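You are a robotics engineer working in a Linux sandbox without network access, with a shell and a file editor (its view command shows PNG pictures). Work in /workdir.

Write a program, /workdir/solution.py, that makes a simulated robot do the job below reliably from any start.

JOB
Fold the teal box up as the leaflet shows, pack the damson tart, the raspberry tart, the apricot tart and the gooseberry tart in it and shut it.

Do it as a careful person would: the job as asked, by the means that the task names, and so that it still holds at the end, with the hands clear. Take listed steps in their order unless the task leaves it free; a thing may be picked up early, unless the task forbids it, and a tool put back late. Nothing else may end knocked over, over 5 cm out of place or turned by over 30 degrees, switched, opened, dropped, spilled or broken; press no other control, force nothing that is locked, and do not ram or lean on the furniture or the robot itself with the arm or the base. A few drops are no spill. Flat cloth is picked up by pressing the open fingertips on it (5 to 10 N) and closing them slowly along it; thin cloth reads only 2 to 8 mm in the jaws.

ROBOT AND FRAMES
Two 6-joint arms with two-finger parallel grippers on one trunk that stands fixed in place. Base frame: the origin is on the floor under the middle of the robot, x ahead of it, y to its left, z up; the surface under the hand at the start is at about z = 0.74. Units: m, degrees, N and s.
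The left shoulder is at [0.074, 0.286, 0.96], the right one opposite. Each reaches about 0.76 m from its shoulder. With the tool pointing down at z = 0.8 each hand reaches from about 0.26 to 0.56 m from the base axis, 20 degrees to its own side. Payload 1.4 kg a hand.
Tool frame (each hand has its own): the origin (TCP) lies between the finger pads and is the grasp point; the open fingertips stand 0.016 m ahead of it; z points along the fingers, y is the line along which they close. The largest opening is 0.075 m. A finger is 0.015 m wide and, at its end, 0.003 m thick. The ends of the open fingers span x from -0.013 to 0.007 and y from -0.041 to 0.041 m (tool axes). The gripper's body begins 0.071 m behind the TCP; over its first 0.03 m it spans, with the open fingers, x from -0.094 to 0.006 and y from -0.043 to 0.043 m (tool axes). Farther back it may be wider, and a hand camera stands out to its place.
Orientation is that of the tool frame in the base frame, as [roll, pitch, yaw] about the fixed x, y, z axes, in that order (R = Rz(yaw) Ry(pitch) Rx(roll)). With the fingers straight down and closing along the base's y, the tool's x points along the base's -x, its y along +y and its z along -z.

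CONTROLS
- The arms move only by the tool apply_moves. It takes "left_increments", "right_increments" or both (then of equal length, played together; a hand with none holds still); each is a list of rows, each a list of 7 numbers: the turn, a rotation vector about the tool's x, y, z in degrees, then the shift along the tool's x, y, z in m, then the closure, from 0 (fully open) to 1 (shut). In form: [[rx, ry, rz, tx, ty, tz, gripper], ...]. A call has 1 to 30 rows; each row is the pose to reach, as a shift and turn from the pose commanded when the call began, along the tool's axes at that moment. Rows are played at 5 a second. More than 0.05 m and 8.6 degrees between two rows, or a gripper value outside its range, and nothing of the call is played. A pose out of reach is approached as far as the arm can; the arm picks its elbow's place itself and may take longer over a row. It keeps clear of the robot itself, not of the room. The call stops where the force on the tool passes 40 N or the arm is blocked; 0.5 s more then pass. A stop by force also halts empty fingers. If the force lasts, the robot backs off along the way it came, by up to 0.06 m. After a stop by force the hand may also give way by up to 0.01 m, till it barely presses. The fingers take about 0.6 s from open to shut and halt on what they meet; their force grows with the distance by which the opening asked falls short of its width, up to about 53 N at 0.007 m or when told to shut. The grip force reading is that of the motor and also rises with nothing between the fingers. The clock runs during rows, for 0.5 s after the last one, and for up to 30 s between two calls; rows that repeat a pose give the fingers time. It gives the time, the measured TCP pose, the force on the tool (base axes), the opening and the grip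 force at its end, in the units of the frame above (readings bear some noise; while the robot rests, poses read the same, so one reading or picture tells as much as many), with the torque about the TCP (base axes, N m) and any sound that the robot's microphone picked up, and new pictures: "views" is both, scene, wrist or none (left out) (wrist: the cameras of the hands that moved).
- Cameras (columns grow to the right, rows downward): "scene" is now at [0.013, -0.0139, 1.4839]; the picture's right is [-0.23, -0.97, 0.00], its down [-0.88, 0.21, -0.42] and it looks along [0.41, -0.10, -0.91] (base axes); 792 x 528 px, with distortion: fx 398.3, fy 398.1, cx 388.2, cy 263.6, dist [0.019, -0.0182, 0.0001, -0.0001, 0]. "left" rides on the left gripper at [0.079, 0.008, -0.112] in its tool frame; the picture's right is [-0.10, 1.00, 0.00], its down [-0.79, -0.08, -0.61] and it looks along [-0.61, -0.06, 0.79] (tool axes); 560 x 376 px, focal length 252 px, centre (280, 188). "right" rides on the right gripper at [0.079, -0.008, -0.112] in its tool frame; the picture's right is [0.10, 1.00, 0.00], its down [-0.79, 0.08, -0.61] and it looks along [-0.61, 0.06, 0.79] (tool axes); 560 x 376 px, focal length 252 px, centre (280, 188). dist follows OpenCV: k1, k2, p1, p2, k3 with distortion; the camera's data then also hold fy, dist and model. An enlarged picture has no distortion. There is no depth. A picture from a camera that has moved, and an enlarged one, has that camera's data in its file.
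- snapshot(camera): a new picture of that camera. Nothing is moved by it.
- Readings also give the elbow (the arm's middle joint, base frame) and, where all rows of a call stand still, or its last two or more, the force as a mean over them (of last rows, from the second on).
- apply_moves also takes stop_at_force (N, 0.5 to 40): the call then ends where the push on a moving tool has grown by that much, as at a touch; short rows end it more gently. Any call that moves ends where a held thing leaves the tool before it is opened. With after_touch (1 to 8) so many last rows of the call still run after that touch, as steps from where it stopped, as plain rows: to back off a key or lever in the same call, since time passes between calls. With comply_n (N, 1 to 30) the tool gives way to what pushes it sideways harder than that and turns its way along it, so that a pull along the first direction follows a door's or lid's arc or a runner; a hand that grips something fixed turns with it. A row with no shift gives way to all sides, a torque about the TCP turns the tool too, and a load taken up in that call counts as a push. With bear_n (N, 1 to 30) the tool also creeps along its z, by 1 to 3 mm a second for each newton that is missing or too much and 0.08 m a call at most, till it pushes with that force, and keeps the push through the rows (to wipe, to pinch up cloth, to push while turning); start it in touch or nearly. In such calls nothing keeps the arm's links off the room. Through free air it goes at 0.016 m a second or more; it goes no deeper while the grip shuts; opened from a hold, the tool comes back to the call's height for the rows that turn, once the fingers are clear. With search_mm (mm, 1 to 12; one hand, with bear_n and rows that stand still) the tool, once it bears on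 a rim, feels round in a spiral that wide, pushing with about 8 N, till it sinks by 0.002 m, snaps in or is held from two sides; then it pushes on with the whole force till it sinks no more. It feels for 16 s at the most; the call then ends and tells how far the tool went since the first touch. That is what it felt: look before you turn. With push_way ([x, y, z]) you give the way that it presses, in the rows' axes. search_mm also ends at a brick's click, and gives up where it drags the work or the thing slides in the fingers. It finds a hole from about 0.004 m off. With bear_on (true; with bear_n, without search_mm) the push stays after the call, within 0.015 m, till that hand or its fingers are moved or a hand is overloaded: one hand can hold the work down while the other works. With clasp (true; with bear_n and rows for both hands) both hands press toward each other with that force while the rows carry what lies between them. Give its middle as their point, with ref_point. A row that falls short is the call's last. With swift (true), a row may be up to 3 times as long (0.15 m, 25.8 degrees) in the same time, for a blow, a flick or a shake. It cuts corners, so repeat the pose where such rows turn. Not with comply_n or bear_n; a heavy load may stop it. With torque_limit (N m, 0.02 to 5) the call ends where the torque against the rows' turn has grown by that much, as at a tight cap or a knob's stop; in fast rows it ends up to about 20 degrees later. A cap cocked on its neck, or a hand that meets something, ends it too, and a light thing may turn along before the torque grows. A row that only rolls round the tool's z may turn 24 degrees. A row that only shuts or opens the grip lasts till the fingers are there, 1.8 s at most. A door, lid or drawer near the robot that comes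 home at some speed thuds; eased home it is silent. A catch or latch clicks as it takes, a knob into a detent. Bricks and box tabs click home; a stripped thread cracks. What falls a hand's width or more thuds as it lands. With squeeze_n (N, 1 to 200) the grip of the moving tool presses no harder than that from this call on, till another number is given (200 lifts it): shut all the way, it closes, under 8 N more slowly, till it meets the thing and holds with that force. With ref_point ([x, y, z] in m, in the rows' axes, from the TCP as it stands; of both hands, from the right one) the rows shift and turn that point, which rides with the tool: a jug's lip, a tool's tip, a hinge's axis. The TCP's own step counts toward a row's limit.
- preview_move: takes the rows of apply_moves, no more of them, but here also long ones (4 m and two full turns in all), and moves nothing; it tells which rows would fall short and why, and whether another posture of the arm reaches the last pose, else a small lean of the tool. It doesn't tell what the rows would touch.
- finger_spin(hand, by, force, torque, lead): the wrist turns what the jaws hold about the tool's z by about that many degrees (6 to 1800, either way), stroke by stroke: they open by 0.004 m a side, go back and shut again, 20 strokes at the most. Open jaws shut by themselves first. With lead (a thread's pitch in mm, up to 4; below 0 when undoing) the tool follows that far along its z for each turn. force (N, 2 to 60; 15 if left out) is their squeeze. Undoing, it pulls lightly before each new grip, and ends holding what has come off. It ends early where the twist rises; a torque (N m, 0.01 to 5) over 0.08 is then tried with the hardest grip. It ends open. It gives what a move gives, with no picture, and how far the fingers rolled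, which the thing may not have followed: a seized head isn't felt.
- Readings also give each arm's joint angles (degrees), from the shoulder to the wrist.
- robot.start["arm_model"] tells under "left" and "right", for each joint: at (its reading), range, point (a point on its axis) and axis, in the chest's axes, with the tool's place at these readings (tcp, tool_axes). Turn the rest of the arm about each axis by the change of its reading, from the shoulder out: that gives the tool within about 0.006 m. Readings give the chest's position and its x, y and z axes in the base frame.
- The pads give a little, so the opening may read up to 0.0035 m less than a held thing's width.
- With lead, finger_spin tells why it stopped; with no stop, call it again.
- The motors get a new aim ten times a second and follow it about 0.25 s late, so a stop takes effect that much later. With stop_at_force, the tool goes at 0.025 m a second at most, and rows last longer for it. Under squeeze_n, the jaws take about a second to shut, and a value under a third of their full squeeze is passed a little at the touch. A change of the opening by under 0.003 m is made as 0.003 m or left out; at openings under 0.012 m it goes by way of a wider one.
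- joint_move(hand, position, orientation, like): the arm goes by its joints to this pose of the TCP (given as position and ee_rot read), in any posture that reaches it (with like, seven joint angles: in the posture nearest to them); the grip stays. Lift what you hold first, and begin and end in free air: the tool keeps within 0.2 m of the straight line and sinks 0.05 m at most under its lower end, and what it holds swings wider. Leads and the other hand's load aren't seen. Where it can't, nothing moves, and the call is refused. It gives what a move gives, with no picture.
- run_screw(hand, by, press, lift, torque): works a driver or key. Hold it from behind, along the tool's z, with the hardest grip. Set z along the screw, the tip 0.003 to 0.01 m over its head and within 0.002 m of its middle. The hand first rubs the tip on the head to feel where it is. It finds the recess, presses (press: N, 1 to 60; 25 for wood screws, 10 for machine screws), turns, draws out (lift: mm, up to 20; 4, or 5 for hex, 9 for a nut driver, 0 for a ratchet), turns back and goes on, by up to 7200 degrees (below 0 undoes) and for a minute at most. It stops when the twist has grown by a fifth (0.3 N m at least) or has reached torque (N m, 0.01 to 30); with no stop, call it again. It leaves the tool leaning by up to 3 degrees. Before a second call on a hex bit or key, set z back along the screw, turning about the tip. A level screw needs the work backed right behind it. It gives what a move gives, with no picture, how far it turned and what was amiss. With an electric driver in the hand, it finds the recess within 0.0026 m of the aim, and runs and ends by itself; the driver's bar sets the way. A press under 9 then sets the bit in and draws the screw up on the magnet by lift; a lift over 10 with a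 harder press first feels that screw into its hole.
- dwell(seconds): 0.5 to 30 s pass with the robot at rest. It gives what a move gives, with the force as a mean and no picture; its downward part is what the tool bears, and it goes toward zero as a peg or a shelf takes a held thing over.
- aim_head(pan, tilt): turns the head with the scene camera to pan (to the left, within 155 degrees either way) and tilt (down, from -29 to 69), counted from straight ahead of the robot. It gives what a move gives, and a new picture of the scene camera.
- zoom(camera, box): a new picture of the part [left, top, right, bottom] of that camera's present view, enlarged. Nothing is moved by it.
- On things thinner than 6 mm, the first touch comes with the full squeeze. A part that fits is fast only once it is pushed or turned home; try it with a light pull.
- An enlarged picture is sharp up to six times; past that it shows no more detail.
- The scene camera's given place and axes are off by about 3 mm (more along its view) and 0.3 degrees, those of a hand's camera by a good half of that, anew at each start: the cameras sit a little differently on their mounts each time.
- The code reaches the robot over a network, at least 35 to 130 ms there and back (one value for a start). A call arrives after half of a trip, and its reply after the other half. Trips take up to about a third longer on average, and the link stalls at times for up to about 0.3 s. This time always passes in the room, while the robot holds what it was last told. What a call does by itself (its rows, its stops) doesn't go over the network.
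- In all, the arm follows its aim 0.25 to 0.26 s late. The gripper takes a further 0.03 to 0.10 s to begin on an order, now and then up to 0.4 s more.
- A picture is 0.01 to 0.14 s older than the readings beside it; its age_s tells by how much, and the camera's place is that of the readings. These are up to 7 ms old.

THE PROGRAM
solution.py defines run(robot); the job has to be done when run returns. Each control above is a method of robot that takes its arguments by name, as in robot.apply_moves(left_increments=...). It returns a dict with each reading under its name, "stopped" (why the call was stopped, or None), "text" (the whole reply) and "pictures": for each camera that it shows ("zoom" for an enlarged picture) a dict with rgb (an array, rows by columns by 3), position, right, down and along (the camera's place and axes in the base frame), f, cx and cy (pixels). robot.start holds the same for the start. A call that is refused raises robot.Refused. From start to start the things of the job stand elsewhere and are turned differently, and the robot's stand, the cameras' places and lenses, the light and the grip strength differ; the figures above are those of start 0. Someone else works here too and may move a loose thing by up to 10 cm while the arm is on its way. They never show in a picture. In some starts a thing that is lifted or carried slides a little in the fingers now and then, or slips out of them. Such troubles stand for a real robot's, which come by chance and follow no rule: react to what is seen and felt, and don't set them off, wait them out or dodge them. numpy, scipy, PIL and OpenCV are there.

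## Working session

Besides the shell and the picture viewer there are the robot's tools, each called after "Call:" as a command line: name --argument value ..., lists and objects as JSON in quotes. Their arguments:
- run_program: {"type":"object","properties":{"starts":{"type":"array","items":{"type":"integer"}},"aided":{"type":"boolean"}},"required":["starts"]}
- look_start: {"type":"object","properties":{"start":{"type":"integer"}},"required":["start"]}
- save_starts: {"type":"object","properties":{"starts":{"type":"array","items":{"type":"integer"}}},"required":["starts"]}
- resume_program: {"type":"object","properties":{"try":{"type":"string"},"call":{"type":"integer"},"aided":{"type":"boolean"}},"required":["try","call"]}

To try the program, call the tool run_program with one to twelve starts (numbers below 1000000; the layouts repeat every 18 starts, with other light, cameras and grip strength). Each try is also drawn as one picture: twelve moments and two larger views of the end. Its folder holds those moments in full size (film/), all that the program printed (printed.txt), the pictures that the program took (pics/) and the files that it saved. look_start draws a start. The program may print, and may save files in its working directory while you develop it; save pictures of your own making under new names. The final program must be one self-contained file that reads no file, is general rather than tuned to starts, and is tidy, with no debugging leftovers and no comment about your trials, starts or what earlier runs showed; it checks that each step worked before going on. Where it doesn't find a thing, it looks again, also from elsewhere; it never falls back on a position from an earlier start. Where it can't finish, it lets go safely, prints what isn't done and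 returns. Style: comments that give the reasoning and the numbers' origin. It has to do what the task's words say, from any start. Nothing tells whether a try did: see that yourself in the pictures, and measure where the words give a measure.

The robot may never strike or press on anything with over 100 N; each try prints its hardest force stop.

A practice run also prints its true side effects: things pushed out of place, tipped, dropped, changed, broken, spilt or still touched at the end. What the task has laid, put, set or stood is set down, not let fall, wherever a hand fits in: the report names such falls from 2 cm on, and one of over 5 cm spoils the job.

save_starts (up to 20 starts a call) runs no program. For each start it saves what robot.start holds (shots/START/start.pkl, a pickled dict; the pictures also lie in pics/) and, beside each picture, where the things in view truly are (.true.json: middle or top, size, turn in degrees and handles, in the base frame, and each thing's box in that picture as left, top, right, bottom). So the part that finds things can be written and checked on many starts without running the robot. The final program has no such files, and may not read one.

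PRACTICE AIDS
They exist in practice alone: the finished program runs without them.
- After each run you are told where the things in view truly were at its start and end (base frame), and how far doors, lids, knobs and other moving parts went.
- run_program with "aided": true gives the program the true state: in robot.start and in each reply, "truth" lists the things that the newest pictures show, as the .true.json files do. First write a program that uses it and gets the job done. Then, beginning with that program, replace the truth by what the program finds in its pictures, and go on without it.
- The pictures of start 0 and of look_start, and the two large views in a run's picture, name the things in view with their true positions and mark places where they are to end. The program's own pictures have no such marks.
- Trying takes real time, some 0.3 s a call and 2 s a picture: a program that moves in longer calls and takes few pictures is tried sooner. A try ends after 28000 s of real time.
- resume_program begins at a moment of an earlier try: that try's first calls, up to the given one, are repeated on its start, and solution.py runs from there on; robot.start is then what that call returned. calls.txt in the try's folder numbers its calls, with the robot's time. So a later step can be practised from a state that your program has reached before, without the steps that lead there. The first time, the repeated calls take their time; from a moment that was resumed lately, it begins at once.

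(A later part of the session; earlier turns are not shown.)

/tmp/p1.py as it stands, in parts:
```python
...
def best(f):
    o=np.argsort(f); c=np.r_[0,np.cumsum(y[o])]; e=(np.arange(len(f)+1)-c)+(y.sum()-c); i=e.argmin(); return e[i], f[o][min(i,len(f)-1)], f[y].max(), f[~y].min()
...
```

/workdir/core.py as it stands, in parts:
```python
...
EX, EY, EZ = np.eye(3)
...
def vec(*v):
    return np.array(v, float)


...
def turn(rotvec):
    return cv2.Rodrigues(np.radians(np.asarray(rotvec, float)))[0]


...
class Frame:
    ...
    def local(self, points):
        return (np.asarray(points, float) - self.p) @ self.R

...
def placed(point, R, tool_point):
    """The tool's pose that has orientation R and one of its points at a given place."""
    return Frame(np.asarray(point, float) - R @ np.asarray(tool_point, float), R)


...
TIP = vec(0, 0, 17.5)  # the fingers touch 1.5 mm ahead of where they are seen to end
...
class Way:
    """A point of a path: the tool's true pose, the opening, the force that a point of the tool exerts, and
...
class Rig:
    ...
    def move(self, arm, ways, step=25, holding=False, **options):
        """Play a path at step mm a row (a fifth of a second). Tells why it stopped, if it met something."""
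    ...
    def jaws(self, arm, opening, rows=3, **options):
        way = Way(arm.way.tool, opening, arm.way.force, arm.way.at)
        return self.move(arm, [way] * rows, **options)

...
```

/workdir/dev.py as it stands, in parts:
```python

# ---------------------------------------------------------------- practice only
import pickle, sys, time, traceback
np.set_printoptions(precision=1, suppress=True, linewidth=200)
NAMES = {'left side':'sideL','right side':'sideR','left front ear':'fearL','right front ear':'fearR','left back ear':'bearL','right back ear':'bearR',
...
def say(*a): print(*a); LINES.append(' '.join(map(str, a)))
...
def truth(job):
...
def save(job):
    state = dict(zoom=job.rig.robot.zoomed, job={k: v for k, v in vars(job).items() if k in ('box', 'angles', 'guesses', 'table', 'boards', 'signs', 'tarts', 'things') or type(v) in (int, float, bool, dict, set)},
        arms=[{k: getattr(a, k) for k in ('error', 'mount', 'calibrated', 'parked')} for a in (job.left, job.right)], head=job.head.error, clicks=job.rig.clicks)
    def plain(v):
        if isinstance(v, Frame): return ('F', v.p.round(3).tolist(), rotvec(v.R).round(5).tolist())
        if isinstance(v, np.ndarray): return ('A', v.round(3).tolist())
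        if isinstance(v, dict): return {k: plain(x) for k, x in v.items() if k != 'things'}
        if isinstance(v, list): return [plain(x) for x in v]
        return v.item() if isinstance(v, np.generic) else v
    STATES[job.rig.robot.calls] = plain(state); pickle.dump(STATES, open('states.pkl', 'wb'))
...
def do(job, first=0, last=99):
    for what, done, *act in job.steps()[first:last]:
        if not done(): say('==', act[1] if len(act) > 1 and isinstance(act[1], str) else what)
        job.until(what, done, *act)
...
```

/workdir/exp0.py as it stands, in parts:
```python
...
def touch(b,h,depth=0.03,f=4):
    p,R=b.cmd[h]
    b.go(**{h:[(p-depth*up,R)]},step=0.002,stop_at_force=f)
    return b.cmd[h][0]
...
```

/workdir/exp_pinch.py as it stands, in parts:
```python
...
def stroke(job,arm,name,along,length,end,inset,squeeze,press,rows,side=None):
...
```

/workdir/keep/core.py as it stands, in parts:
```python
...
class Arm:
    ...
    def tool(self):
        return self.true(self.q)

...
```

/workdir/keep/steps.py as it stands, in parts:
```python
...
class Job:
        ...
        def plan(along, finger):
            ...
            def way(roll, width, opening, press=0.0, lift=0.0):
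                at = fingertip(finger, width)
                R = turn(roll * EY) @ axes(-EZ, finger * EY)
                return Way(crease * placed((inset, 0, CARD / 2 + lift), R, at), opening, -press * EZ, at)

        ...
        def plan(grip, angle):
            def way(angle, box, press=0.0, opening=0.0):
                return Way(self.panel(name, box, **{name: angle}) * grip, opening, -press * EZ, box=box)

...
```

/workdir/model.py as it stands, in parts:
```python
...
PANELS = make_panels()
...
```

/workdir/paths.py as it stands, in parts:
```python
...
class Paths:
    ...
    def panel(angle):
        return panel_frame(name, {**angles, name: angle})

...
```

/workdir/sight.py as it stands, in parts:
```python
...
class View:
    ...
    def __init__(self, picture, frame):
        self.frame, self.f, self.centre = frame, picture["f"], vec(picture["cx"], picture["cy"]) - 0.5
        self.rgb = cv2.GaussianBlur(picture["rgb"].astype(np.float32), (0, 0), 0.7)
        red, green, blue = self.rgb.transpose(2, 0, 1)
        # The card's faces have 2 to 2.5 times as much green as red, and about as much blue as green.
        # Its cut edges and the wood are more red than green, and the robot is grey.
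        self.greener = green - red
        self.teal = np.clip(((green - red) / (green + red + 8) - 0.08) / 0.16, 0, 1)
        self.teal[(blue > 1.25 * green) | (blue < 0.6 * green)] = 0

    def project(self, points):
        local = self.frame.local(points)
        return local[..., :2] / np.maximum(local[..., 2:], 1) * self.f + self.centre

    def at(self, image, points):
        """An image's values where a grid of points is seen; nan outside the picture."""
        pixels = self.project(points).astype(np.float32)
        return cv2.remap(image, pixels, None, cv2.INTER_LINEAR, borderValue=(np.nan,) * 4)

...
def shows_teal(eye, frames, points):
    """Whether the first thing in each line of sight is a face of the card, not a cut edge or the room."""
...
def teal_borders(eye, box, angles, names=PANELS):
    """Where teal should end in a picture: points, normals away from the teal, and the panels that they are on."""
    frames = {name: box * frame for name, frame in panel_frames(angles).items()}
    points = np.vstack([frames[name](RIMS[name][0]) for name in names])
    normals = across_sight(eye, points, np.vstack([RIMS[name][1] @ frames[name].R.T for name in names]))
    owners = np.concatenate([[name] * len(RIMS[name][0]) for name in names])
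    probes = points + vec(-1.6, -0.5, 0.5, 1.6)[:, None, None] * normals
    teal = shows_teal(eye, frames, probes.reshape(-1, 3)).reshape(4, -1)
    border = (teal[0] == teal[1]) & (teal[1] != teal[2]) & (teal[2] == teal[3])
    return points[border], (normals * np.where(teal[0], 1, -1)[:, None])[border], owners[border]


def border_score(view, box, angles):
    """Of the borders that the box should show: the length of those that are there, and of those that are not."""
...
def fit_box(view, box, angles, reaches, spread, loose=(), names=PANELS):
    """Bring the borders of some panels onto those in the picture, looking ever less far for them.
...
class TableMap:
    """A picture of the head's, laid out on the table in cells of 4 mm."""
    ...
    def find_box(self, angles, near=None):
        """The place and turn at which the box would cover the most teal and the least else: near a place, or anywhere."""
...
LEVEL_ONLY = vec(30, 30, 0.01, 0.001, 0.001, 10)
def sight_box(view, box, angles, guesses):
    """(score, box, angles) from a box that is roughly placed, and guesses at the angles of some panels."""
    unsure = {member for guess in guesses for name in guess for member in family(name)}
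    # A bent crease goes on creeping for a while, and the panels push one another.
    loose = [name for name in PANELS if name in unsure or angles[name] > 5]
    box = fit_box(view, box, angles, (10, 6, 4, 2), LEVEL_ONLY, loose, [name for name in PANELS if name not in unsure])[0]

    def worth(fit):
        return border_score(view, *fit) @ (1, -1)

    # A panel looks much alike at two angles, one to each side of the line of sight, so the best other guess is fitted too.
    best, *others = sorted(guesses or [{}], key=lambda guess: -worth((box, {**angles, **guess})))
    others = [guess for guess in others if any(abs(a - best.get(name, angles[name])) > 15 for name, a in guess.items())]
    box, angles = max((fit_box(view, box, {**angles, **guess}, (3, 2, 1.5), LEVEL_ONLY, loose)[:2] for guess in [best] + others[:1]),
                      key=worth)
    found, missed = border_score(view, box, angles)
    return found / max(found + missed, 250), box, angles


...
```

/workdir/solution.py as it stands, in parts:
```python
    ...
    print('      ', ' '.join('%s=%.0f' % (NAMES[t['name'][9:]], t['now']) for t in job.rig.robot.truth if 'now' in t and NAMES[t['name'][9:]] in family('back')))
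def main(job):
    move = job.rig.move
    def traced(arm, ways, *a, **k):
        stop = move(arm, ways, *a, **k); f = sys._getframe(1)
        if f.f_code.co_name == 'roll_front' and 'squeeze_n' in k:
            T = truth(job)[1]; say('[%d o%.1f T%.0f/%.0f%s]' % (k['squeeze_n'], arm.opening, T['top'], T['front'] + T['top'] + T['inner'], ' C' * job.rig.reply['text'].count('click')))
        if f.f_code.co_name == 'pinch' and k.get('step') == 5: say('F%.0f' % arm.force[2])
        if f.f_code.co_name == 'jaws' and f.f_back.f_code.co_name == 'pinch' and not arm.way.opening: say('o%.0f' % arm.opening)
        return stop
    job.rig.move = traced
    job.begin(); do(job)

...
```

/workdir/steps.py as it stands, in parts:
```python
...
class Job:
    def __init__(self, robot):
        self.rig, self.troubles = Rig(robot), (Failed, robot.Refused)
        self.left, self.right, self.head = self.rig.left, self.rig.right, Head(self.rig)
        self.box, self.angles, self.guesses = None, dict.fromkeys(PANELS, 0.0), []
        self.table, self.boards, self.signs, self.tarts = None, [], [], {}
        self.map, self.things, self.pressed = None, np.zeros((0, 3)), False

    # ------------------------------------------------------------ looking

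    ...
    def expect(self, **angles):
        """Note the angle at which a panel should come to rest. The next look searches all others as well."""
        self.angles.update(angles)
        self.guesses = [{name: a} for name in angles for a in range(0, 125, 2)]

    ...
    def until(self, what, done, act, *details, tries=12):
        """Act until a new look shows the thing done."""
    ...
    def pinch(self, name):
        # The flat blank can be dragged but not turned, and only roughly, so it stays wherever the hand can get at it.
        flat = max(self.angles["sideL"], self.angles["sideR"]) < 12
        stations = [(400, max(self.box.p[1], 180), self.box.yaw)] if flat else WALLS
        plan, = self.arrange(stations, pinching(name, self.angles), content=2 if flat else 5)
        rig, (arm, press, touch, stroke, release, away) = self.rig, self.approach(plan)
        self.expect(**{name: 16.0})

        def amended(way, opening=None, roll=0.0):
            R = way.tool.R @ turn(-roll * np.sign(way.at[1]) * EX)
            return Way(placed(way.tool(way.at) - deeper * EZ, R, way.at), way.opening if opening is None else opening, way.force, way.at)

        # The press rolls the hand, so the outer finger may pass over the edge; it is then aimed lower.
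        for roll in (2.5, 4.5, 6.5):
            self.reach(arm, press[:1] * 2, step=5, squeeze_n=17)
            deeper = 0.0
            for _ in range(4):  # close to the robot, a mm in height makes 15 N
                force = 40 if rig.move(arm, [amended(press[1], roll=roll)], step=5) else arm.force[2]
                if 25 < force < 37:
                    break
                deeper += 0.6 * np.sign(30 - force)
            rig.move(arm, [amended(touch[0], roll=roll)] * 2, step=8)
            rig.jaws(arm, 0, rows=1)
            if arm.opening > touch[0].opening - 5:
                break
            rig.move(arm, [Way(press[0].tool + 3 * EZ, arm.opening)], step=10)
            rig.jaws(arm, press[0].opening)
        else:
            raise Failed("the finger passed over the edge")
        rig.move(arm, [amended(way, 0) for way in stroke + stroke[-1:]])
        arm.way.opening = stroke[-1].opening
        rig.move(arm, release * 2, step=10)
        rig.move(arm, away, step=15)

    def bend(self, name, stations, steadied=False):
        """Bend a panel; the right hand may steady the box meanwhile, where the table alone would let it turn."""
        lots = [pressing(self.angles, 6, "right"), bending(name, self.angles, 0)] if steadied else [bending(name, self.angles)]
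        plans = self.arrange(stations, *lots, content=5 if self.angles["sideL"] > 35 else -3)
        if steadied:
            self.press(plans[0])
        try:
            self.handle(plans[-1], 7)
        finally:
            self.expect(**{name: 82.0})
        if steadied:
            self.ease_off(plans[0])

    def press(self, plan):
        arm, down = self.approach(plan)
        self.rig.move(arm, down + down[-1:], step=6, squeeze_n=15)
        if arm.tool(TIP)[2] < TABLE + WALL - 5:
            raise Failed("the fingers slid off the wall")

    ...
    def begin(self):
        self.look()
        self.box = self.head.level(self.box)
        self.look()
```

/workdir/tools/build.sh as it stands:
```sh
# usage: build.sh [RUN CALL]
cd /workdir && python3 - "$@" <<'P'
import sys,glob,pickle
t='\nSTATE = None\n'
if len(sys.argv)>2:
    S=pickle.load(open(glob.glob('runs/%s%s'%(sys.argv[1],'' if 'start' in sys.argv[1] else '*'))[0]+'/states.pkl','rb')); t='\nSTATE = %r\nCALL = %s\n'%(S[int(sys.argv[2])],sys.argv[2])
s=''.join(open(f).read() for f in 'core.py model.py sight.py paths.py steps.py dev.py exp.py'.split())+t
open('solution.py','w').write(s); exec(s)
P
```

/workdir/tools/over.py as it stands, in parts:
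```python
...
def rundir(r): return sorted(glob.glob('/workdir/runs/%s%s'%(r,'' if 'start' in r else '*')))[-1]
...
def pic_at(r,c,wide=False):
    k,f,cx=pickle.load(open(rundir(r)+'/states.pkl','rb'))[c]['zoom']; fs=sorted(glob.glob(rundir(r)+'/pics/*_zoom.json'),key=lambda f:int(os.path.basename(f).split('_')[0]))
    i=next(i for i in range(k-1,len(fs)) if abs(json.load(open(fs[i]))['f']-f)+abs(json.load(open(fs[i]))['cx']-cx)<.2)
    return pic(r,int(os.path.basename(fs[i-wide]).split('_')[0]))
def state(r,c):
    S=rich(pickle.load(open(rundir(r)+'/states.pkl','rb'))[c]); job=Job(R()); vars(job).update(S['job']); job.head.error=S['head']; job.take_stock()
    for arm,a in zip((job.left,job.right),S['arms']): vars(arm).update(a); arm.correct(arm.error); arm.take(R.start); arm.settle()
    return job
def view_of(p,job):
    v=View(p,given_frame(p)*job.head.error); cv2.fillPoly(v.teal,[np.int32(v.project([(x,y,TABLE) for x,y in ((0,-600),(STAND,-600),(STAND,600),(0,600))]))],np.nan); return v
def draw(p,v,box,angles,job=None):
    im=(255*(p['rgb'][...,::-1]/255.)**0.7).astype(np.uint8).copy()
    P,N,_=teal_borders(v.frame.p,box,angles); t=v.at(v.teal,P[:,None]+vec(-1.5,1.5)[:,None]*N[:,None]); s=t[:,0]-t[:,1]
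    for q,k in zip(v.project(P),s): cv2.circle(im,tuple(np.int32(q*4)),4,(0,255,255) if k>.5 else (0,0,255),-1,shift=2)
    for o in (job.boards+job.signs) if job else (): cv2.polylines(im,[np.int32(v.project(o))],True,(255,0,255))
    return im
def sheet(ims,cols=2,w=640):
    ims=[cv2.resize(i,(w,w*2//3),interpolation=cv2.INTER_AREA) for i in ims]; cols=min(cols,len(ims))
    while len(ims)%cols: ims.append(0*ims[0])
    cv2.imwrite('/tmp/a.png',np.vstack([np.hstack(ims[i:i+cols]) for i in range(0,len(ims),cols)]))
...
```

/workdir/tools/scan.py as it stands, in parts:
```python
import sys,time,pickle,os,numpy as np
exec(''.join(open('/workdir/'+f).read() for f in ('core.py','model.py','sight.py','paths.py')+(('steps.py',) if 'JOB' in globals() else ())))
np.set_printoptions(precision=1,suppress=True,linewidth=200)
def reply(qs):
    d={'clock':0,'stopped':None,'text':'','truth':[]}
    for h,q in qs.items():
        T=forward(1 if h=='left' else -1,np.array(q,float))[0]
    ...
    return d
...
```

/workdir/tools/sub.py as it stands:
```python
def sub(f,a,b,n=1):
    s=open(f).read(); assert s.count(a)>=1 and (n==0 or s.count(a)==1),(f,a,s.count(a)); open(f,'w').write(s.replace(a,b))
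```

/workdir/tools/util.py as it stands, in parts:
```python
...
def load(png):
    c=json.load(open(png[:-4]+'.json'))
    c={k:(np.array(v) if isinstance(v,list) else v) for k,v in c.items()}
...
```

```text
truly, at the start (base frame, m): teal box middle [0.35, 0.087, 0.741], turned 52.0 degrees; damson tart middle [0.505, -0.209, 0.761], turned 157.0 degrees; teal box inside top [0.349, 0.088, 0.743], turned 52.0 degrees; raspberry tart middle [0.427, -0.176, 0.761], turned -180.0 degrees; apricot tart middle [0.47, -0.292, 0.761], turned -157.0 degrees; gooseberry tart middle [0.392, -0.259, 0.761], turned -134.0 degrees; teal box back wall middle [0.262, 0.154, 0.741], turned to -0.0 degrees (shut 90.0, open 0.0); teal box left side middle [0.285, 0.003, 0.741], turned to 0.0 degrees (shut 90.0, open 0.0); teal box right side middle [0.415, 0.17, 0.741], turned to -0.0 degrees (shut 90.0, open 0.0); teal box front wall middle [0.438, 0.019, 0.741], turned to -0.0 degrees (shut 90.0, open 0.0); teal box left back ear middle [0.198, 0.07, 0.741], turned to 0.0 degrees (shut 90.0, open 0.0); teal box right back ear middle [0.327, 0.237, 0.741], turned to 0.0 degrees (shut 90.0, open 0.0); teal box wall top middle [0.459, 0.002, 0.741], turned to 0.0 degrees (shut 90.0, open 0.0); teal box left front ear middle [0.375, -0.066, 0.741], turned to -0.0 degrees (shut 90.0, open 0.0); teal box right front ear middle [0.503, 0.101, 0.741], turned to -0.0 degrees (shut 90.0, open 0.0); cooling board middle [0.449, -0.234, 0.746], turned 157.0 degrees
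truly, at the end (base frame, m): teal box middle [0.328, 0.065, 0.742], turned 50.0 degrees; damson tart middle [0.505, -0.209, 0.761], turned 157.0 degrees; teal box inside top [0.326, 0.066, 0.743], turned 50.0 degrees; raspberry tart middle [0.427, -0.176, 0.761], turned -180.0 degrees; apricot tart middle [0.47, -0.292, 0.761], turned -157.0 degrees; gooseberry tart middle [0.392, -0.259, 0.761], turned -134.0 degrees; teal box right lid wing middle [0.222, 0.28, 0.742], turned to 0.4 degrees (shut 90.0, open 0.0)
truly, parts that move: teal box back wall turns from 90 (shut) to 0 (open) degrees: -0 at the start, -0.1 to 0.3 on the way, 0 at the end; teal box left side turns from 90 (shut) to 0 (open) degrees: 0 at the start, 0 to 133.3 on the way, 77 at the end; teal box right side turns from 90 (shut) to 0 (open) degrees: -0 at the start, -0 to 36.7 on the way, 14.2 at the end; teal box front wall turns from 90 (shut) to 0 (open) degrees: -0 at the start, -0 to 0.4 on the way, 0.1 at the end; teal box left back ear turns from 90 (shut) to 0 (open) degrees: 0 at the start, 0 to 0 on the way, 0 at the end; teal box right back ear turns from 90 (shut) to 0 (open) degrees: 0 at the start, 0 to 0.1 on the way, 0.1 at the end; teal box wall top turns from 90 (shut) to 0 (open) degrees: 0 at the start, 0 to 0 on the way, -0 at the end; teal box left front ear turns from 90 (shut) to 0 (open) degrees: -0 at the start, -0.1 to 0.1 on the way, -0.1 at the end





















































































































































































































































































































































































































































































































































































































































































































































































































































































































































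





















































































































































































































































































































































































































































































































































































































































































































































































































































































































































































































































































































































































































































































































































































































































































































































































































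FAILED raising the sides

start 71: the program ran to its end; ended at 1162 s after 507 calls; force stops 77, the hardest at 53 N; side effects: none; picture: runs/077_start71/film.png
truly, at the start (base frame, m): teal box middle [0.463, 0.247, 0.741], turned 17.0 degrees; damson tart middle [0.386, -0.218, 0.761], turned 28.0 degrees; teal box inside top [0.463, 0.249, 0.743], turned 17.0 degrees; raspberry tart middle [0.46, -0.179, 0.761], turned 51.0 degrees; apricot tart middle [0.343, -0.139, 0.761], turned 74.0 degrees; gooseberry tart middle [0.417, -0.099, 0.761], turned 97.0 degrees; cooling board middle [0.401, -0.159, 0.746], turned 28.0 degrees; teal box left front ear middle [0.396, 0.109, 0.741], turned to -0.0 degrees (shut 90.0, open 0.0); teal box left side middle [0.362, 0.216, 0.741], turned to 0.0 degrees (shut 90.0, open 0.0); teal box front wall middle [0.496, 0.141, 0.741], turned to -0.0 degrees (shut 90.0, open 0.0); teal box left back ear middle [0.33, 0.322, 0.741], turned to 0.0 degrees (shut 90.0, open 0.0); teal box wall top middle [0.504, 0.115, 0.741], turned to -0.0 degrees (shut 90.0, open 0.0); teal box inner wall middle [0.512, 0.09, 0.741], turned to 0.0 degrees (shut 90.0, open 0.0); teal box back wall middle [0.431, 0.353, 0.741], turned to -0.0 degrees (shut 90.0, open 0.0); teal box right front ear middle [0.597, 0.171, 0.741], turned to -0.0 degrees (shut 90.0, open 0.0); teal box right side middle [0.564, 0.278, 0.741], turned to 0.0 degrees (shut 90.0, open 0.0)
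truly, at the end (base frame, m): teal box middle [0.45, 0.292, 0.742], turned 25.0 degrees; damson tart middle [0.386, -0.218, 0.761], turned 28.0 degrees; teal box inside top [0.449, 0.294, 0.743], turned 25.0 degrees; raspberry tart middle [0.46, -0.179, 0.761], turned 51.0 degrees; apricot tart middle [0.343, -0.139, 0.761], turned 74.0 degrees; gooseberry tart middle [0.417, -0.099, 0.761], turned 97.0 degrees; teal box lid flap middle [0.315, 0.579, 0.742], turned to 0.0 degrees (shut 90.0, open 0.0); teal box left lid wing middle [0.27, 0.45, 0.742], turned to 0.0 degrees (shut 90.0, open 0.0); teal box lid middle [0.358, 0.488, 0.742], turned to -0.0 degrees (shut 90.0, open 0.0); teal box right lid wing middle [0.443, 0.532, 0.742], turned to 0.0 degrees (shut 90.0, open 0.0); teal box left back ear middle [0.308, 0.347, 0.742], turned to 0.8 degrees (shut 90.0, open 0.0); wooden peg middle [0.35, -0.87, 0.748], turned -75.0 degrees; teal box back wall middle [0.403, 0.393, 0.742], turned to 0.0 degrees (shut 90.0, open 0.0)
truly, parts that move: teal box left front ear turns from 90 (shut) to 0 (open) degrees: -0 at the start, -0 to 0.5 on the way, 0.5 at the end; teal box left side turns from 90 (shut) to 0 (open) degrees: 0 at the start, 0 to 1.9 on the way, 0 at the end; teal box front wall turns from 90 (shut) to 0 (open) degrees: -0 at the start, -0 to 0.2 on the way, 0.1 at the end; teal box left back ear turns from 90 (shut) to 0 (open) degrees: 0 at the start, 0 to 0.9 on the way, 0.8 at the end; teal box wall top turns from 90 (shut) to 0 (open) degrees: -0 at the start, -0 to -0 on the way, -0 at the end; teal box inner wall turns from 90 (shut) to 0 (open) degrees: 0 at the start, 0 to 0 on the way, 0 at the end; teal box back wall turns from 90 (shut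) to 0 (open) degrees: -0 at the start, -0 to -0 on the way, 0 at the end; teal box right front ear turns from 90 (shut) to 0 (open) degrees: -0 at the start, -0 to 0.1 on the way, 0 at the end






























































































































































































































































































































































































































































































































































































































































































































































































































































































































































































































































































































































































































































































































































































































































































































































































































































































































































































































































































































































































































































































































































































































































































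












































































































































































































































































FAILED raising the sides
```

```bash
cd /workdir; for s in 55 57 69 54 67 70; do echo "-- $s: $(sed -n '/== sideL/,$p' runs/077_start$s/printed.txt | head -60 | tr '\n' ' ' | tr -s ' ' | sed 's/ (left hand): force//g; s/raising the sides: the finger passed over the edge/MISS/g' | cut -c1-560)"; done
```

```text
-- 55: == sideL pinch l8 F30 o46 STOP #112 row 10 44 N F4 STOP #113 row 10 43 N F3 F39 F37 o37 STOP #121 row 11 47 N F10 STOP #122 row 9 47 N F9 STOP #123 row 9 46 N F10 STOP #124 row 9 45 N F9 STOP #125 row 4 43 N o10 MISS #136 s98 (457 156 -13) pinch l8 F32 o46 STOP #147 row 10 48 N F4 STOP #148 row 9 43 N F4 F36 o37 STOP #155 row 11 44 N F9 STOP #156 row 9 46 N F10 STOP #157 row 9 51 N F10 STOP #158 row 9 46 N F11 STOP #159 row 4 42 N o9 MISS #170 s98 (457 159 -12) pinch l8 F31 o45 STOP #181 row 10 44 N F4 STOP #182 row 10 42 N F7 STOP #183 row 9 43 N F7 F35
-- 57: == sideL ->(400 296 -12) #109 s98 (436 300 -16) pinch l8 F37 F36 o48 STOP #121 row 10 48 N F2 STOP #122 row 10 49 N F5 STOP #123 row 8 48 N F6 STOP #124 row 8 45 N F7 o38 STOP #130 row 10 46 N F7 STOP #131 row 7 44 N F8 STOP #132 row 8 51 N F7 STOP #133 row 9 56 N F8 STOP #134 row 4 47 N o0 MISS #144 s97 (440 302 -14) pinch l8 F35 o47 STOP #155 row 10 47 N F4 STOP #156 row 10 44 N F4 STOP #157 row 9 44 N F5 F37 o38 STOP #164 row 10 46 N F7 STOP #165 row 8 53 N F8 STOP #166 row 8 47 N F5 STOP #167 row 8 43 N F7 STOP #168 row 4 49 N o0 MISS #178 s97 (443 3
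-- 69: == sideL ->(400 220 -5) #112 s98 (364 194 -4) pinch l8 F28 o47 STOP #123 row 9 46 N F4 F27 o41 F37 F31 o32 MISS #144 s98 (374 196 -1) pinch l8 F30 o49 STOP #155 row 9 53 N F3 F33 STOP #158 row 1 40 N o55 #166 s98 (378 197 -1) pinch l8 F30 o48 STOP #177 row 9 52 N F4 STOP #178 row 8 44 N F4 F33 STOP #180 row 4 40 N o41 STOP #185 row 7 48 N F12 STOP #186 row 8 57 N F9 STOP #187 row 8 53 N F7 STOP #188 row 8 48 N F6 STOP #190 row 1 45 N o43 MISS #200 s98 (370 202 -0) pinch l8 F29 o48 STOP #211 row 9 51 N F1 F32 o41 STOP #218 row 9 48 N F3 STOP #219 row 8 48
-- 54: == sideL pinch l8 F29 o56 #117 s93 (365 126 36) sideL=14 ->(400 220 20) STOP #123 row 7 (left hand): the held thing left the tool raising the sides: the left hand lost its hold #131 s93 (378 139 37) bend l6 #147 s93 (382 139 37) sideL=39 bend l7 #165 s74! (381 137 37) sideL=67 bend l8 #183 s75! (380 137 36) bend l8 #201 s75! (378 137 36) bend l8 #219 s74! (378 136 36) bend l8 #237 s74! (376 136 36) bend l8 #255 s75! (376 135 36) bend l8 #273 s73! (403 155 39) sideL=80 == sideR pinch l7 F30 o52 F29 o43 F32 o30 MISS #304 s74! (397 154 38) pinch l7 F30 o52 
-- 67: == sideL pinch l8 F28 o55 #115 s95 (401 82 13) sideL=16 bend l2 #131 s95 (406 85 13) sideL=36 bend l5 #147 s84 (406 85 13) sideL=69 bend l6 #163 s76 (407 84 13) sideL=78 == sideR pinch l5 F29 o50 F30 o40 F30 o26 MISS #192 s76 (397 85 14) pinch l8 F29 o52 raising the sides: a pose is out of the left arm's reach #213 s75! (397 86 14) pinch l8 F30 o52 raising the sides: a pose is out of the left arm's reach #232 s76 (398 86 14) pinch l8 F29 o52 raising the sides: a pose is out of the left arm's reach #251 s76 (399 87 14) pinch l7 F29 o51 raising the sides: 
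-- 70: == sideL pinch l8 F29 o58 #116 s85 (352 82 52) pinch l8 F29 o56 #131 s87 (358 91 53) sideL=12 pinch l8 F28 o55 #146 s87 (364 100 54) pinch l8 F28 o57 #161 s86 (369 109 54) bend l5 #177 s86 (371 111 54) sideL=40 bend l7 #195 s70! (372 110 54) sideL=78 == sideR pinch l8 F27 o55 #212 s67! (370 107 54) pinch l8 F28 o55 #229 s61! (368 105 54) sideR=51 bearR=-4 bend l8 #247 s65! (369 106 54) bend l8 #265 s66! (368 104 54) sideR=6 bearR=-0 pinch l8 F29 o55 STOP #273 row 9 40 N #286 s95!! (364 100 53) pinch l8 F28 o54 #307 s93!! (359 94 53) pinch l8 F29 o54 #323
```

```bash
cd /workdir && for d in runs/076_*; do grep -h '^    [sw]' $d/printed.txt | tr -s ' ' | sed 's/\[[ 0-9-]*\] P/P/' | cut -c1-190; done
```

```text
 sideL f1 P 11.2 0.1 -63.8 -1.9 F[ 0 16] o75 a0 | J 9.1 0.5 -50.2 -2.0 F[-2 16] o59 a0 | cam 12.5 2.2 -46.9 -0.2 | S 29.5 1.0 6.8 11.2 F[-3 12] o25 a1
 sideL f1 P 7.1 -1.1 -64.6 -2.4 F[ 0 25] o72 a1 | J 8.6 0.4 -48.6 -1.4 F[-4 23] o57 a1 | cam 10.3 0.9 -47.0 -1.1 | S 8.9 0.7 -26.6 20.8 F[-3 16] o41 a12
 sideR f1 P 14.0 -2.9 -57.1 -6.3 F[ 3 29] o71 a0 | J 18.5 -5.6 -41.1 -10.0 F[-4 29] o60 a0 | cam 13.4 3.2 -46.3 1.3 | S 17.2 -5.0 -21.0 17.0 F[-3 20] o44 a16
 wingL f-1 P 9.1 -1.1 -57.8 -3.1 F[ 2 22] o67 a0 | J 10.6 -0.7 -40.9 -3.4 F[-2 18] o52 a0 | cam 12.4 1.8 -39.1 -1.3 | S 9.7 -0.2 -25.5 19.8 F[-10 18] o40 a36
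 wingR f1 P 15.7 -3.3 -49.9 -6.7 F[ 4 29] o66 a0 | J 16.0 -4.8 -36.7 -8.6 F[-4 28] o53 a0 | cam 13.5 1.8 -39.2 -0.7 | S 10.4 -3.2 -21.3 14.4 F[-7 20] o36 a34
 sideL f-1 P 5.2 -4.0 -70.0 -4.1 F[ 0 22] o75 a0 | J 6.0 -2.8 -49.6 -4.2 F[-4 15] o56 a0 | cam 8.4 1.8 -47.1 0.6 | S 15.0 -2.3 15.0 -2.3 F[-6 10] o0 a0
 sideL f-1 P 1.2 -3.5 -70.4 -3.4 F[ 0 19] o72 a0 | J 1.8 -2.3 -49.4 -3.2 F[-1 14] o51 a0 | cam 4.4 3.3 -46.8 3.0 | S 15.7 -2.1 15.7 -2.1 F[-5 12] o0 a0
 sideR f1 P 12.0 -5.2 -59.1 -8.3 F[ 3 24] o71 a0 | J 15.8 -6.5 -44.8 -10.3 F[-4 25] o61 a0 | cam 15.4 5.3 -45.3 4.1 | S 19.5 -7.4 -7.9 6.6 F[-3 16] o31 a15
 wingL f-1 P 6.2 -7.3 -60.6 -8.3 F[ 0 26] o67 a0 | J 10.0 -5.6 -41.5 -7.8 F[-6 26] o52 a0 | cam 12.1 1.5 -39.4 -0.6 | S 18.3 -4.0 -22.3 17.6 F[-3 27] o46 a40
 wingR f1 P 15.4 -4.1 -50.1 -7.0 F[ 7 30] o66 a-1 | J -15.5 -8.1 -28.3 -8.3 F[-4 28] o13 a-0 | cam -9.8 1.7 -22.6 1.7 | S 4.4 -7.3 4.4 -7.3 F[-7 16] o0 a0
 wingR f1 P 11.4 -4.5 -52.2 -6.6 F[ 6 29] o64 a-0 | J -12.2 -7.6 -30.2 -7.9 F[-2 28] o18 a-0 | cam -6.2 1.3 -24.2 1.2 | S 3.7 -6.9 3.7 -6.9 F[-8 16] o0 a0
 sideL f1 P 11.1 0.6 -63.5 -2.0 F[ 4 12] o75 a-0 | J -5.9 1.3 -5.9 1.3 F[-2 7] o0 a-0 | cam -6.1 -18.7 -6.1 -18.7 | S 48.5 1.5 48.5 1.5 F[-3 7] o0 a0
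 sideL f1 P 1.4 -3.7 -70.9 -4.0 F[-4 26] o72 a0 | J 7.6 -0.3 -49.1 -2.5 F[-3 25] o57 a-0 | cam 10.0 2.8 -46.7 0.7 | S 8.6 -0.0 -26.6 20.7 F[ 0 14] o41 a13
 sideR f1 P 15.1 -4.4 -55.7 -8.2 F[ 4 30] o71 a0 | J 17.8 -6.3 -41.8 -10.4 F[-7 28] o60 a0 | cam 13.0 1.9 -46.7 -0.1 | S 13.8 -6.2 -22.0 14.3 F[-4 23] o41 a16
 wingL f-1 P 6.1 -5.0 -59.9 -6.2 F[ 1 27] o66 a0 | J 9.0 -3.3 -41.5 -5.2 F[-6 29] o50 a0 | cam 11.0 2.0 -39.5 -0.5 | S 4.0 -1.3 -27.3 17.2 F[-9 21] o36 a34
 wingR f1 P 16.7 -5.8 -48.9 -9.5 F[ 1 30] o66 a0 | J 17.6 -8.8 -37.6 -12.8 F[-7 28] o55 a0 | cam 16.0 1.4 -39.3 -1.2 | S 22.1 -10.2 -22.6 13.3 F[-4 31] o50 a47
```

```bash
cd /workdir && python3 - <<'E'
LIB=1
exec(open('/workdir/tools/over.py').read())
ims=[]
for r,c in (('077_start54',183),('077_start70',229)):
    job=state(r,c); p=pic_at(r,c); ims.append(draw(p,view_of(p,job),job.box,job.angles,job))
sheet(ims)
E
```

```text
(no output)
```

View /tmp/a.png

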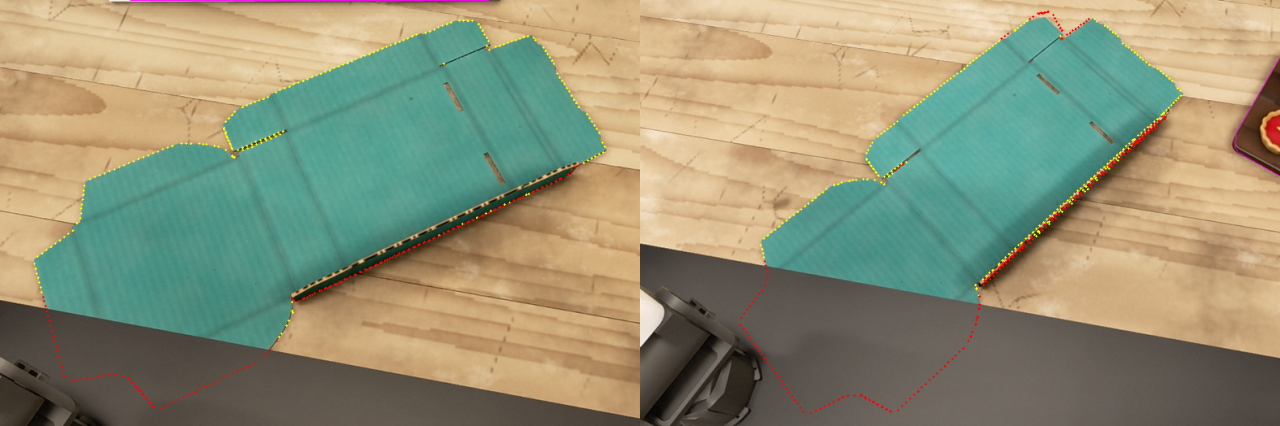

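```bash
cd /workdir
cat > /tmp/e1.py <<'E'
exec(open('/workdir/tools/sub.py').read())
s=open('steps.py').read(); a=s.index('        self.expect(**{name: 16.0})'); b=s.index('    def bend(self')
s=s[:a]+'''        self.expect(**{name: 16.0})
        # Both fingers bear only within a degree of roll, so each new try has another. Far out, the arm's links bend.
        roll, deeper = next(self.rolls[name]) + 0.6 * name.endswith("R"), 0.0

        def amended(way, opening=None):
            R = way.tool.R @ turn(-roll * np.sign(way.at[1]) * EX)
            return Way(placed(way.tool(way.at) - deeper * EZ, R, way.at), way.opening if opening is None else opening, way.force, way.at)

        # Close to the robot a mm in height makes 15 N, and a finger that lands late lands too far out.
        for left in (3, 2, 1, 0):
            stop = rig.move(arm, map(amended, press), step=5, squeeze_n=17)
            out = -press[1].tool.local(arm.tool(TIP))[1] * np.sign(press[1].at[1])
            if not left or not stop and arm.force[2] > (29 if out > 5 else 23):
                break
            rig.move(arm, [amended(press[0]), plan.legs[0][0]], step=5)
            deeper += -0.7 if stop else 0.8
        rig.move(arm, [amended(touch[0])] * 2, step=8)
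        rig.jaws(arm, 0, rows=1)
        rig.move(arm, [amended(way, 0) for way in stroke + stroke[-1:]])
        arm.way.opening = stroke[-1].opening
        rig.move(arm, release * 2, step=10)
        rig.move(arm, away, step=15)

'''+s[b:]
s=s.replace('''self.map, self.things, self.pressed = None, np.zeros((0, 3)), False
''','''self.map, self.things, self.pressed = None, np.zeros((0, 3)), False
        self.rolls = {name: itertools.cycle((0, 0.9, -0.7, 1.7)) for name in PANELS}
''')
open('steps.py','w').write(s)
sub('dev.py',"or type(v) in (int, float, bool, dict, set)}","or type(v) in (int, float, bool, np.bool_)}")
s=open('dev.py').read(); open('dev.py','w').write(s[:s.index('def trial')])
E
python3 /tmp/e1.py; cat > /tmp/c.py <<'E'
LIB=1
exec(open('/workdir/tools/over.py').read())
ims=[]
for r,c,T in (('077_start54',183,dict(sideL=78)),('077_start70',229,dict(sideL=77,sideR=8,bearR=0,fearR=0))):
    job=state(r,c); p=pic_at(r,c); v=view_of(p,job)
    print(r,border_score(v,job.box,job.angles)); b,A,_=fit_box(v,job.box,{**job.angles,**T},(3,2,1.5),LEVEL_ONLY,list(T)); print({k:round(A[k],1) for k in T},border_score(v,b,A))
    im=draw(p,v,b,A); q=np.int32(v.project(b(vec(-81,0,20)))); crop=lambda i:cv2.resize(i[q[1]-30:q[1]+30,q[0]-45:q[0]+45],None,fx=8,fy=8,interpolation=cv2.INTER_NEAREST)
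    ims+=[crop((255*(p['rgb'][...,::-1]/255.)**0.6).astype(np.uint8)),crop(im),crop(cv2.cvtColor(np.uint8(np.nan_to_num(v.teal)*255),cv2.COLOR_GRAY2BGR))]
    print(p['rgb'][q[1]-8:q[1]+12:2,q[0]].tolist())
sheet(ims,3,400)
E
python3 /tmp/c.py
```

```text
077_start54 [1114.9  366.3]
{'sideL': np.float64(78.0)} [1504.5  599.8]
[[32, 90, 78], [32, 86, 75], [45, 79, 63], [166, 144, 107], [130, 88, 45], [100, 77, 46], [14, 28, 13], [10, 34, 22], [8, 29, 20], [5, 21, 12]]
077_start70 [949.3 639.8]
{'sideL': np.float64(78.2), 'sideR': np.float64(5.7), 'bearR': np.float64(0.1), 'fearR': np.float64(0.1)} [1080.5  581. ]
[[30, 89, 79], [32, 90, 79], [29, 83, 74], [31, 82, 72], [39, 70, 54], [130, 117, 87], [159, 123, 85], [64, 51, 28], [23, 37, 26], [32, 38, 26]]Traceback (most recent call last):
  File "/tmp/e1.py", line 33, in <module>
    s=open('dev.py').read(); open('dev.py','w').write(s[:s.index('def trial')])
                                                         ~~~~~~~^^^^^^^^^^^^^
ValueError: substring not found
```

View /tmp/a.png

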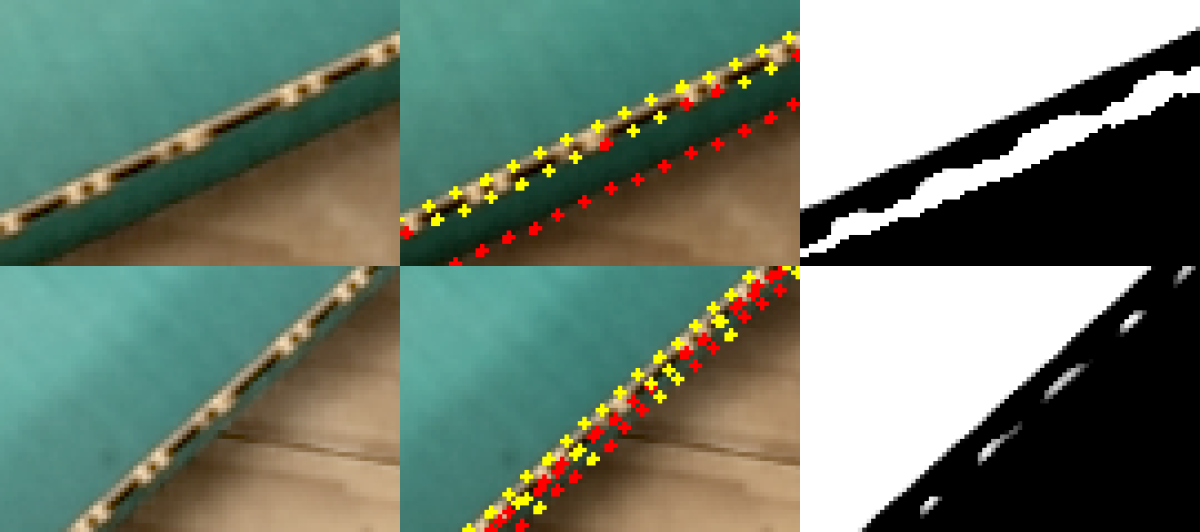

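```bash
cd /workdir && python3 - <<'E'
exec(open('/workdir/tools/sub.py').read())
s=open('solution.py').read(); d=s[s.index('\n\n# ---------------------------------------------------------------- practice only'):s.index('def main(job)')]
open('dev.py','w').write(d)
sub('dev.py',"or type(v) in (int, float, bool, dict, set)}","or type(v) in (int, float, bool, np.bool_)}")
sub('sight.py',"(blue < 0.6 * green)] = 0","(blue < 0.6 * green - 12)] = 0  # a face in the shade takes the wood's cast")
sub('sight.py','''    # A panel looks much alike at two angles, one to each side of the line of sight, so the best other guess is fitted too.
    best, *others = sorted(guesses or [{}], key=lambda guess: -worth((box, {**angles, **guess})))
    others = [guess for guess in others if any(abs(a - best.get(name, angles[name])) > 15 for name, a in guess.items())]
    box, angles = max((fit_box(view, box, {**angles, **guess}, (3, 2, 1.5), LEVEL_ONLY, loose)[:2] for guess in [best] + others[:1]),
                      key=worth)
''','''    # A panel looks much alike to either side of the line of sight, so the three best guesses that differ are fitted.
    shapes = []
    for shape in sorted(({**angles, **guess} for guess in guesses or [{}]), key=lambda shape: -worth((box, shape))):
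        if all(max(abs(shape[name] - other[name]) for name in PANELS) > 7 for other in shapes):
            shapes.append(shape)
    box, angles = max((fit_box(view, box, shape, (3, 2, 1.5), LEVEL_ONLY, loose)[:2] for shape in shapes[:3]), key=worth)
''')
E
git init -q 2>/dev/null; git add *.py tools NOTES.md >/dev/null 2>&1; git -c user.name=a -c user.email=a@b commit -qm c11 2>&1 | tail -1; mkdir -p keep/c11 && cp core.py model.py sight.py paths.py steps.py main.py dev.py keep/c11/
cat > tools/relook.py <<'E'
# usage: relook.py RUN:call:panel[:expected] ...  runs the look of that call again
LIB=1
exec(open('/workdir/tools/over.py').read())
for a in sys.argv[1:]:
    r,c,name,*e=a.split(':'); c=int(c); cs=sorted(pickle.load(open(rundir(r)+'/states.pkl','rb')))
    job=state(r,cs[cs.index(c)-1]); was=state(r,c).angles[name]; job.expect(**{name:float(e[0]) if e else 82.}); t=time.time()
    m=TableMap(view_of(pic_at(r,c,True),job)); v=view_of(pic_at(r,c),job)
    found=[m.find_box({**job.angles,**g},job.box) for g in [{}]+job.guesses[:1]]
    print(a,'was %.0f'%was,['%.2f %.0f'%(s,A[name]) for s,b,A in (sight_box(v,b,job.angles,job.guesses) for b in (job.box,*found))],'%.0fs'%(time.time()-t))
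E
python3 tools/relook.py 077_start54:165:sideL 077_start54:201:sideL 077_start54:255:sideL 077_start67:147:sideL 077_start70:195:sideL 077_start70:212:sideR:16 077_start70:229:sideR:16 075_start3:441:wingR
```

```text
bash: line 268: git: command not found
077_start54:165:sideL was 67 ['0.88 77', '0.88 77', '0.88 77'] 4s
077_start54:201:sideL was 67 ['0.88 78', '0.88 78', '0.88 78'] 4s
077_start54:255:sideL was 67 ['0.88 78', '0.88 78', '0.88 78'] 3s
077_start67:147:sideL was 69 ['0.89 78', '0.89 78', '0.89 78'] 3s
077_start70:195:sideL was 78 ['0.71 78', '0.71 78', '0.71 78'] 3s
077_start70:212:sideR:16 was 3 ['0.67 3', '0.64 53', '0.67 3'] 3s
077_start70:229:sideR:16 was 51 ['0.60 51', '0.66 6', '0.60 51'] 3s
075_start3:441:wingR was 43 ['0.95 11', '0.95 11', '0.95 11'] 3s
```

```bash
cd /workdir && python3 - <<'E'
exec(open('/workdir/tools/sub.py').read())
sub('sight.py','''    probes = points + vec(-1.6, -0.5, 0.5, 1.6)[:, None, None] * normals
    teal = shows_teal(eye, frames, probes.reshape(-1, 3)).reshape(4, -1)
    border = (teal[0] == teal[1]) & (teal[1] != teal[2]) & (teal[2] == teal[3])
    return points[border], (normals * np.where(teal[0], 1, -1)[:, None])[border], owners[border]
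''','''    # A strip of teal that is narrower than 3.5 mm is lost in the blur.
    probes = points + vec(-3.5, -1.6, -0.5, 0.5, 1.6, 3.5)[:, None, None] * normals
    teal = shows_teal(eye, frames, probes.reshape(-1, 3)).reshape(6, -1)
    border = teal[:3].all(0) & ~teal[3:5].any(0) | teal[3:].all(0) & ~teal[1:3].any(0)
    return points[border], (normals * np.where(teal[2], 1, -1)[:, None])[border], owners[border]
''')
E
python3 tools/relook.py 077_start54:165:sideL 077_start67:147:sideL 077_start70:195:sideL 077_start70:212:sideR:16 077_start70:229:sideR:16 077_start70:265:sideR 075_start3:441:wingR 075_start3:560:flap 075_start3:545:wingL
cat > exp.py <<'E'
def trace(job):
    move = job.rig.move
    def traced(arm, ways, *a, **k):
        stop = move(arm, ways, *a, **k); f = sys._getframe(1)
        if f.f_code.co_name == 'roll_front' and 'squeeze_n' in k:
            T = truth(job)[1]; say('[%d o%.1f T%.0f/%.0f%s]' % (k['squeeze_n'], arm.opening, T['top'], T['front'] + T['top'] + T['inner'], ' C' * job.rig.reply['text'].count('click')))
        if f.f_code.co_name == 'pinch' and 'squeeze_n' in k: w = arm.way; say('F%.0f/%.0f' % (arm.force[2], -w.tool.local(arm.tool(TIP))[1] * np.sign(w.at[1])))
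        if f.f_code.co_name == 'jaws' and f.f_back.f_code.co_name == 'pinch': say('o%.0f' % arm.opening)
        return stop
    job.rig.move = traced
def main(job):
    trace(job); job.begin(); do(job, 0, 1)
    for name in ('sideL', 'sideR', 'wingL', 'wingR'):
        say('==', name)
        with contextlib.suppress(Failed): job.until('raising the sides', lambda: job.angles[name] > 12, job.pinch, name, tries=4)
E
sh tools/build.sh
```

```text
077_start54:165:sideL was 67 ['0.88 77', '0.88 77', '0.88 77'] 4s
077_start67:147:sideL was 69 ['0.89 78', '0.89 78', '0.89 78'] 3s
077_start70:195:sideL was 78 ['0.85 78', '0.85 78', '0.85 78'] 4s
077_start70:212:sideR:16 was 3 ['0.85 3', '0.81 52', '0.85 3'] 4s
077_start70:229:sideR:16 was 51 ['0.88 6', '0.88 6', '0.87 6'] 3s
077_start70:265:sideR was 6 ['0.88 6', '0.88 6', '0.88 6'] 3s
075_start3:441:wingR was 43 ['0.95 11', '0.95 11', '0.95 11'] 3s
075_start3:560:flap was 70 ['0.94 70', '0.94 70', '0.94 70'] 3s
075_start3:545:wingL was 85 ['0.96 85', '0.96 85', '0.96 85'] 3s
```

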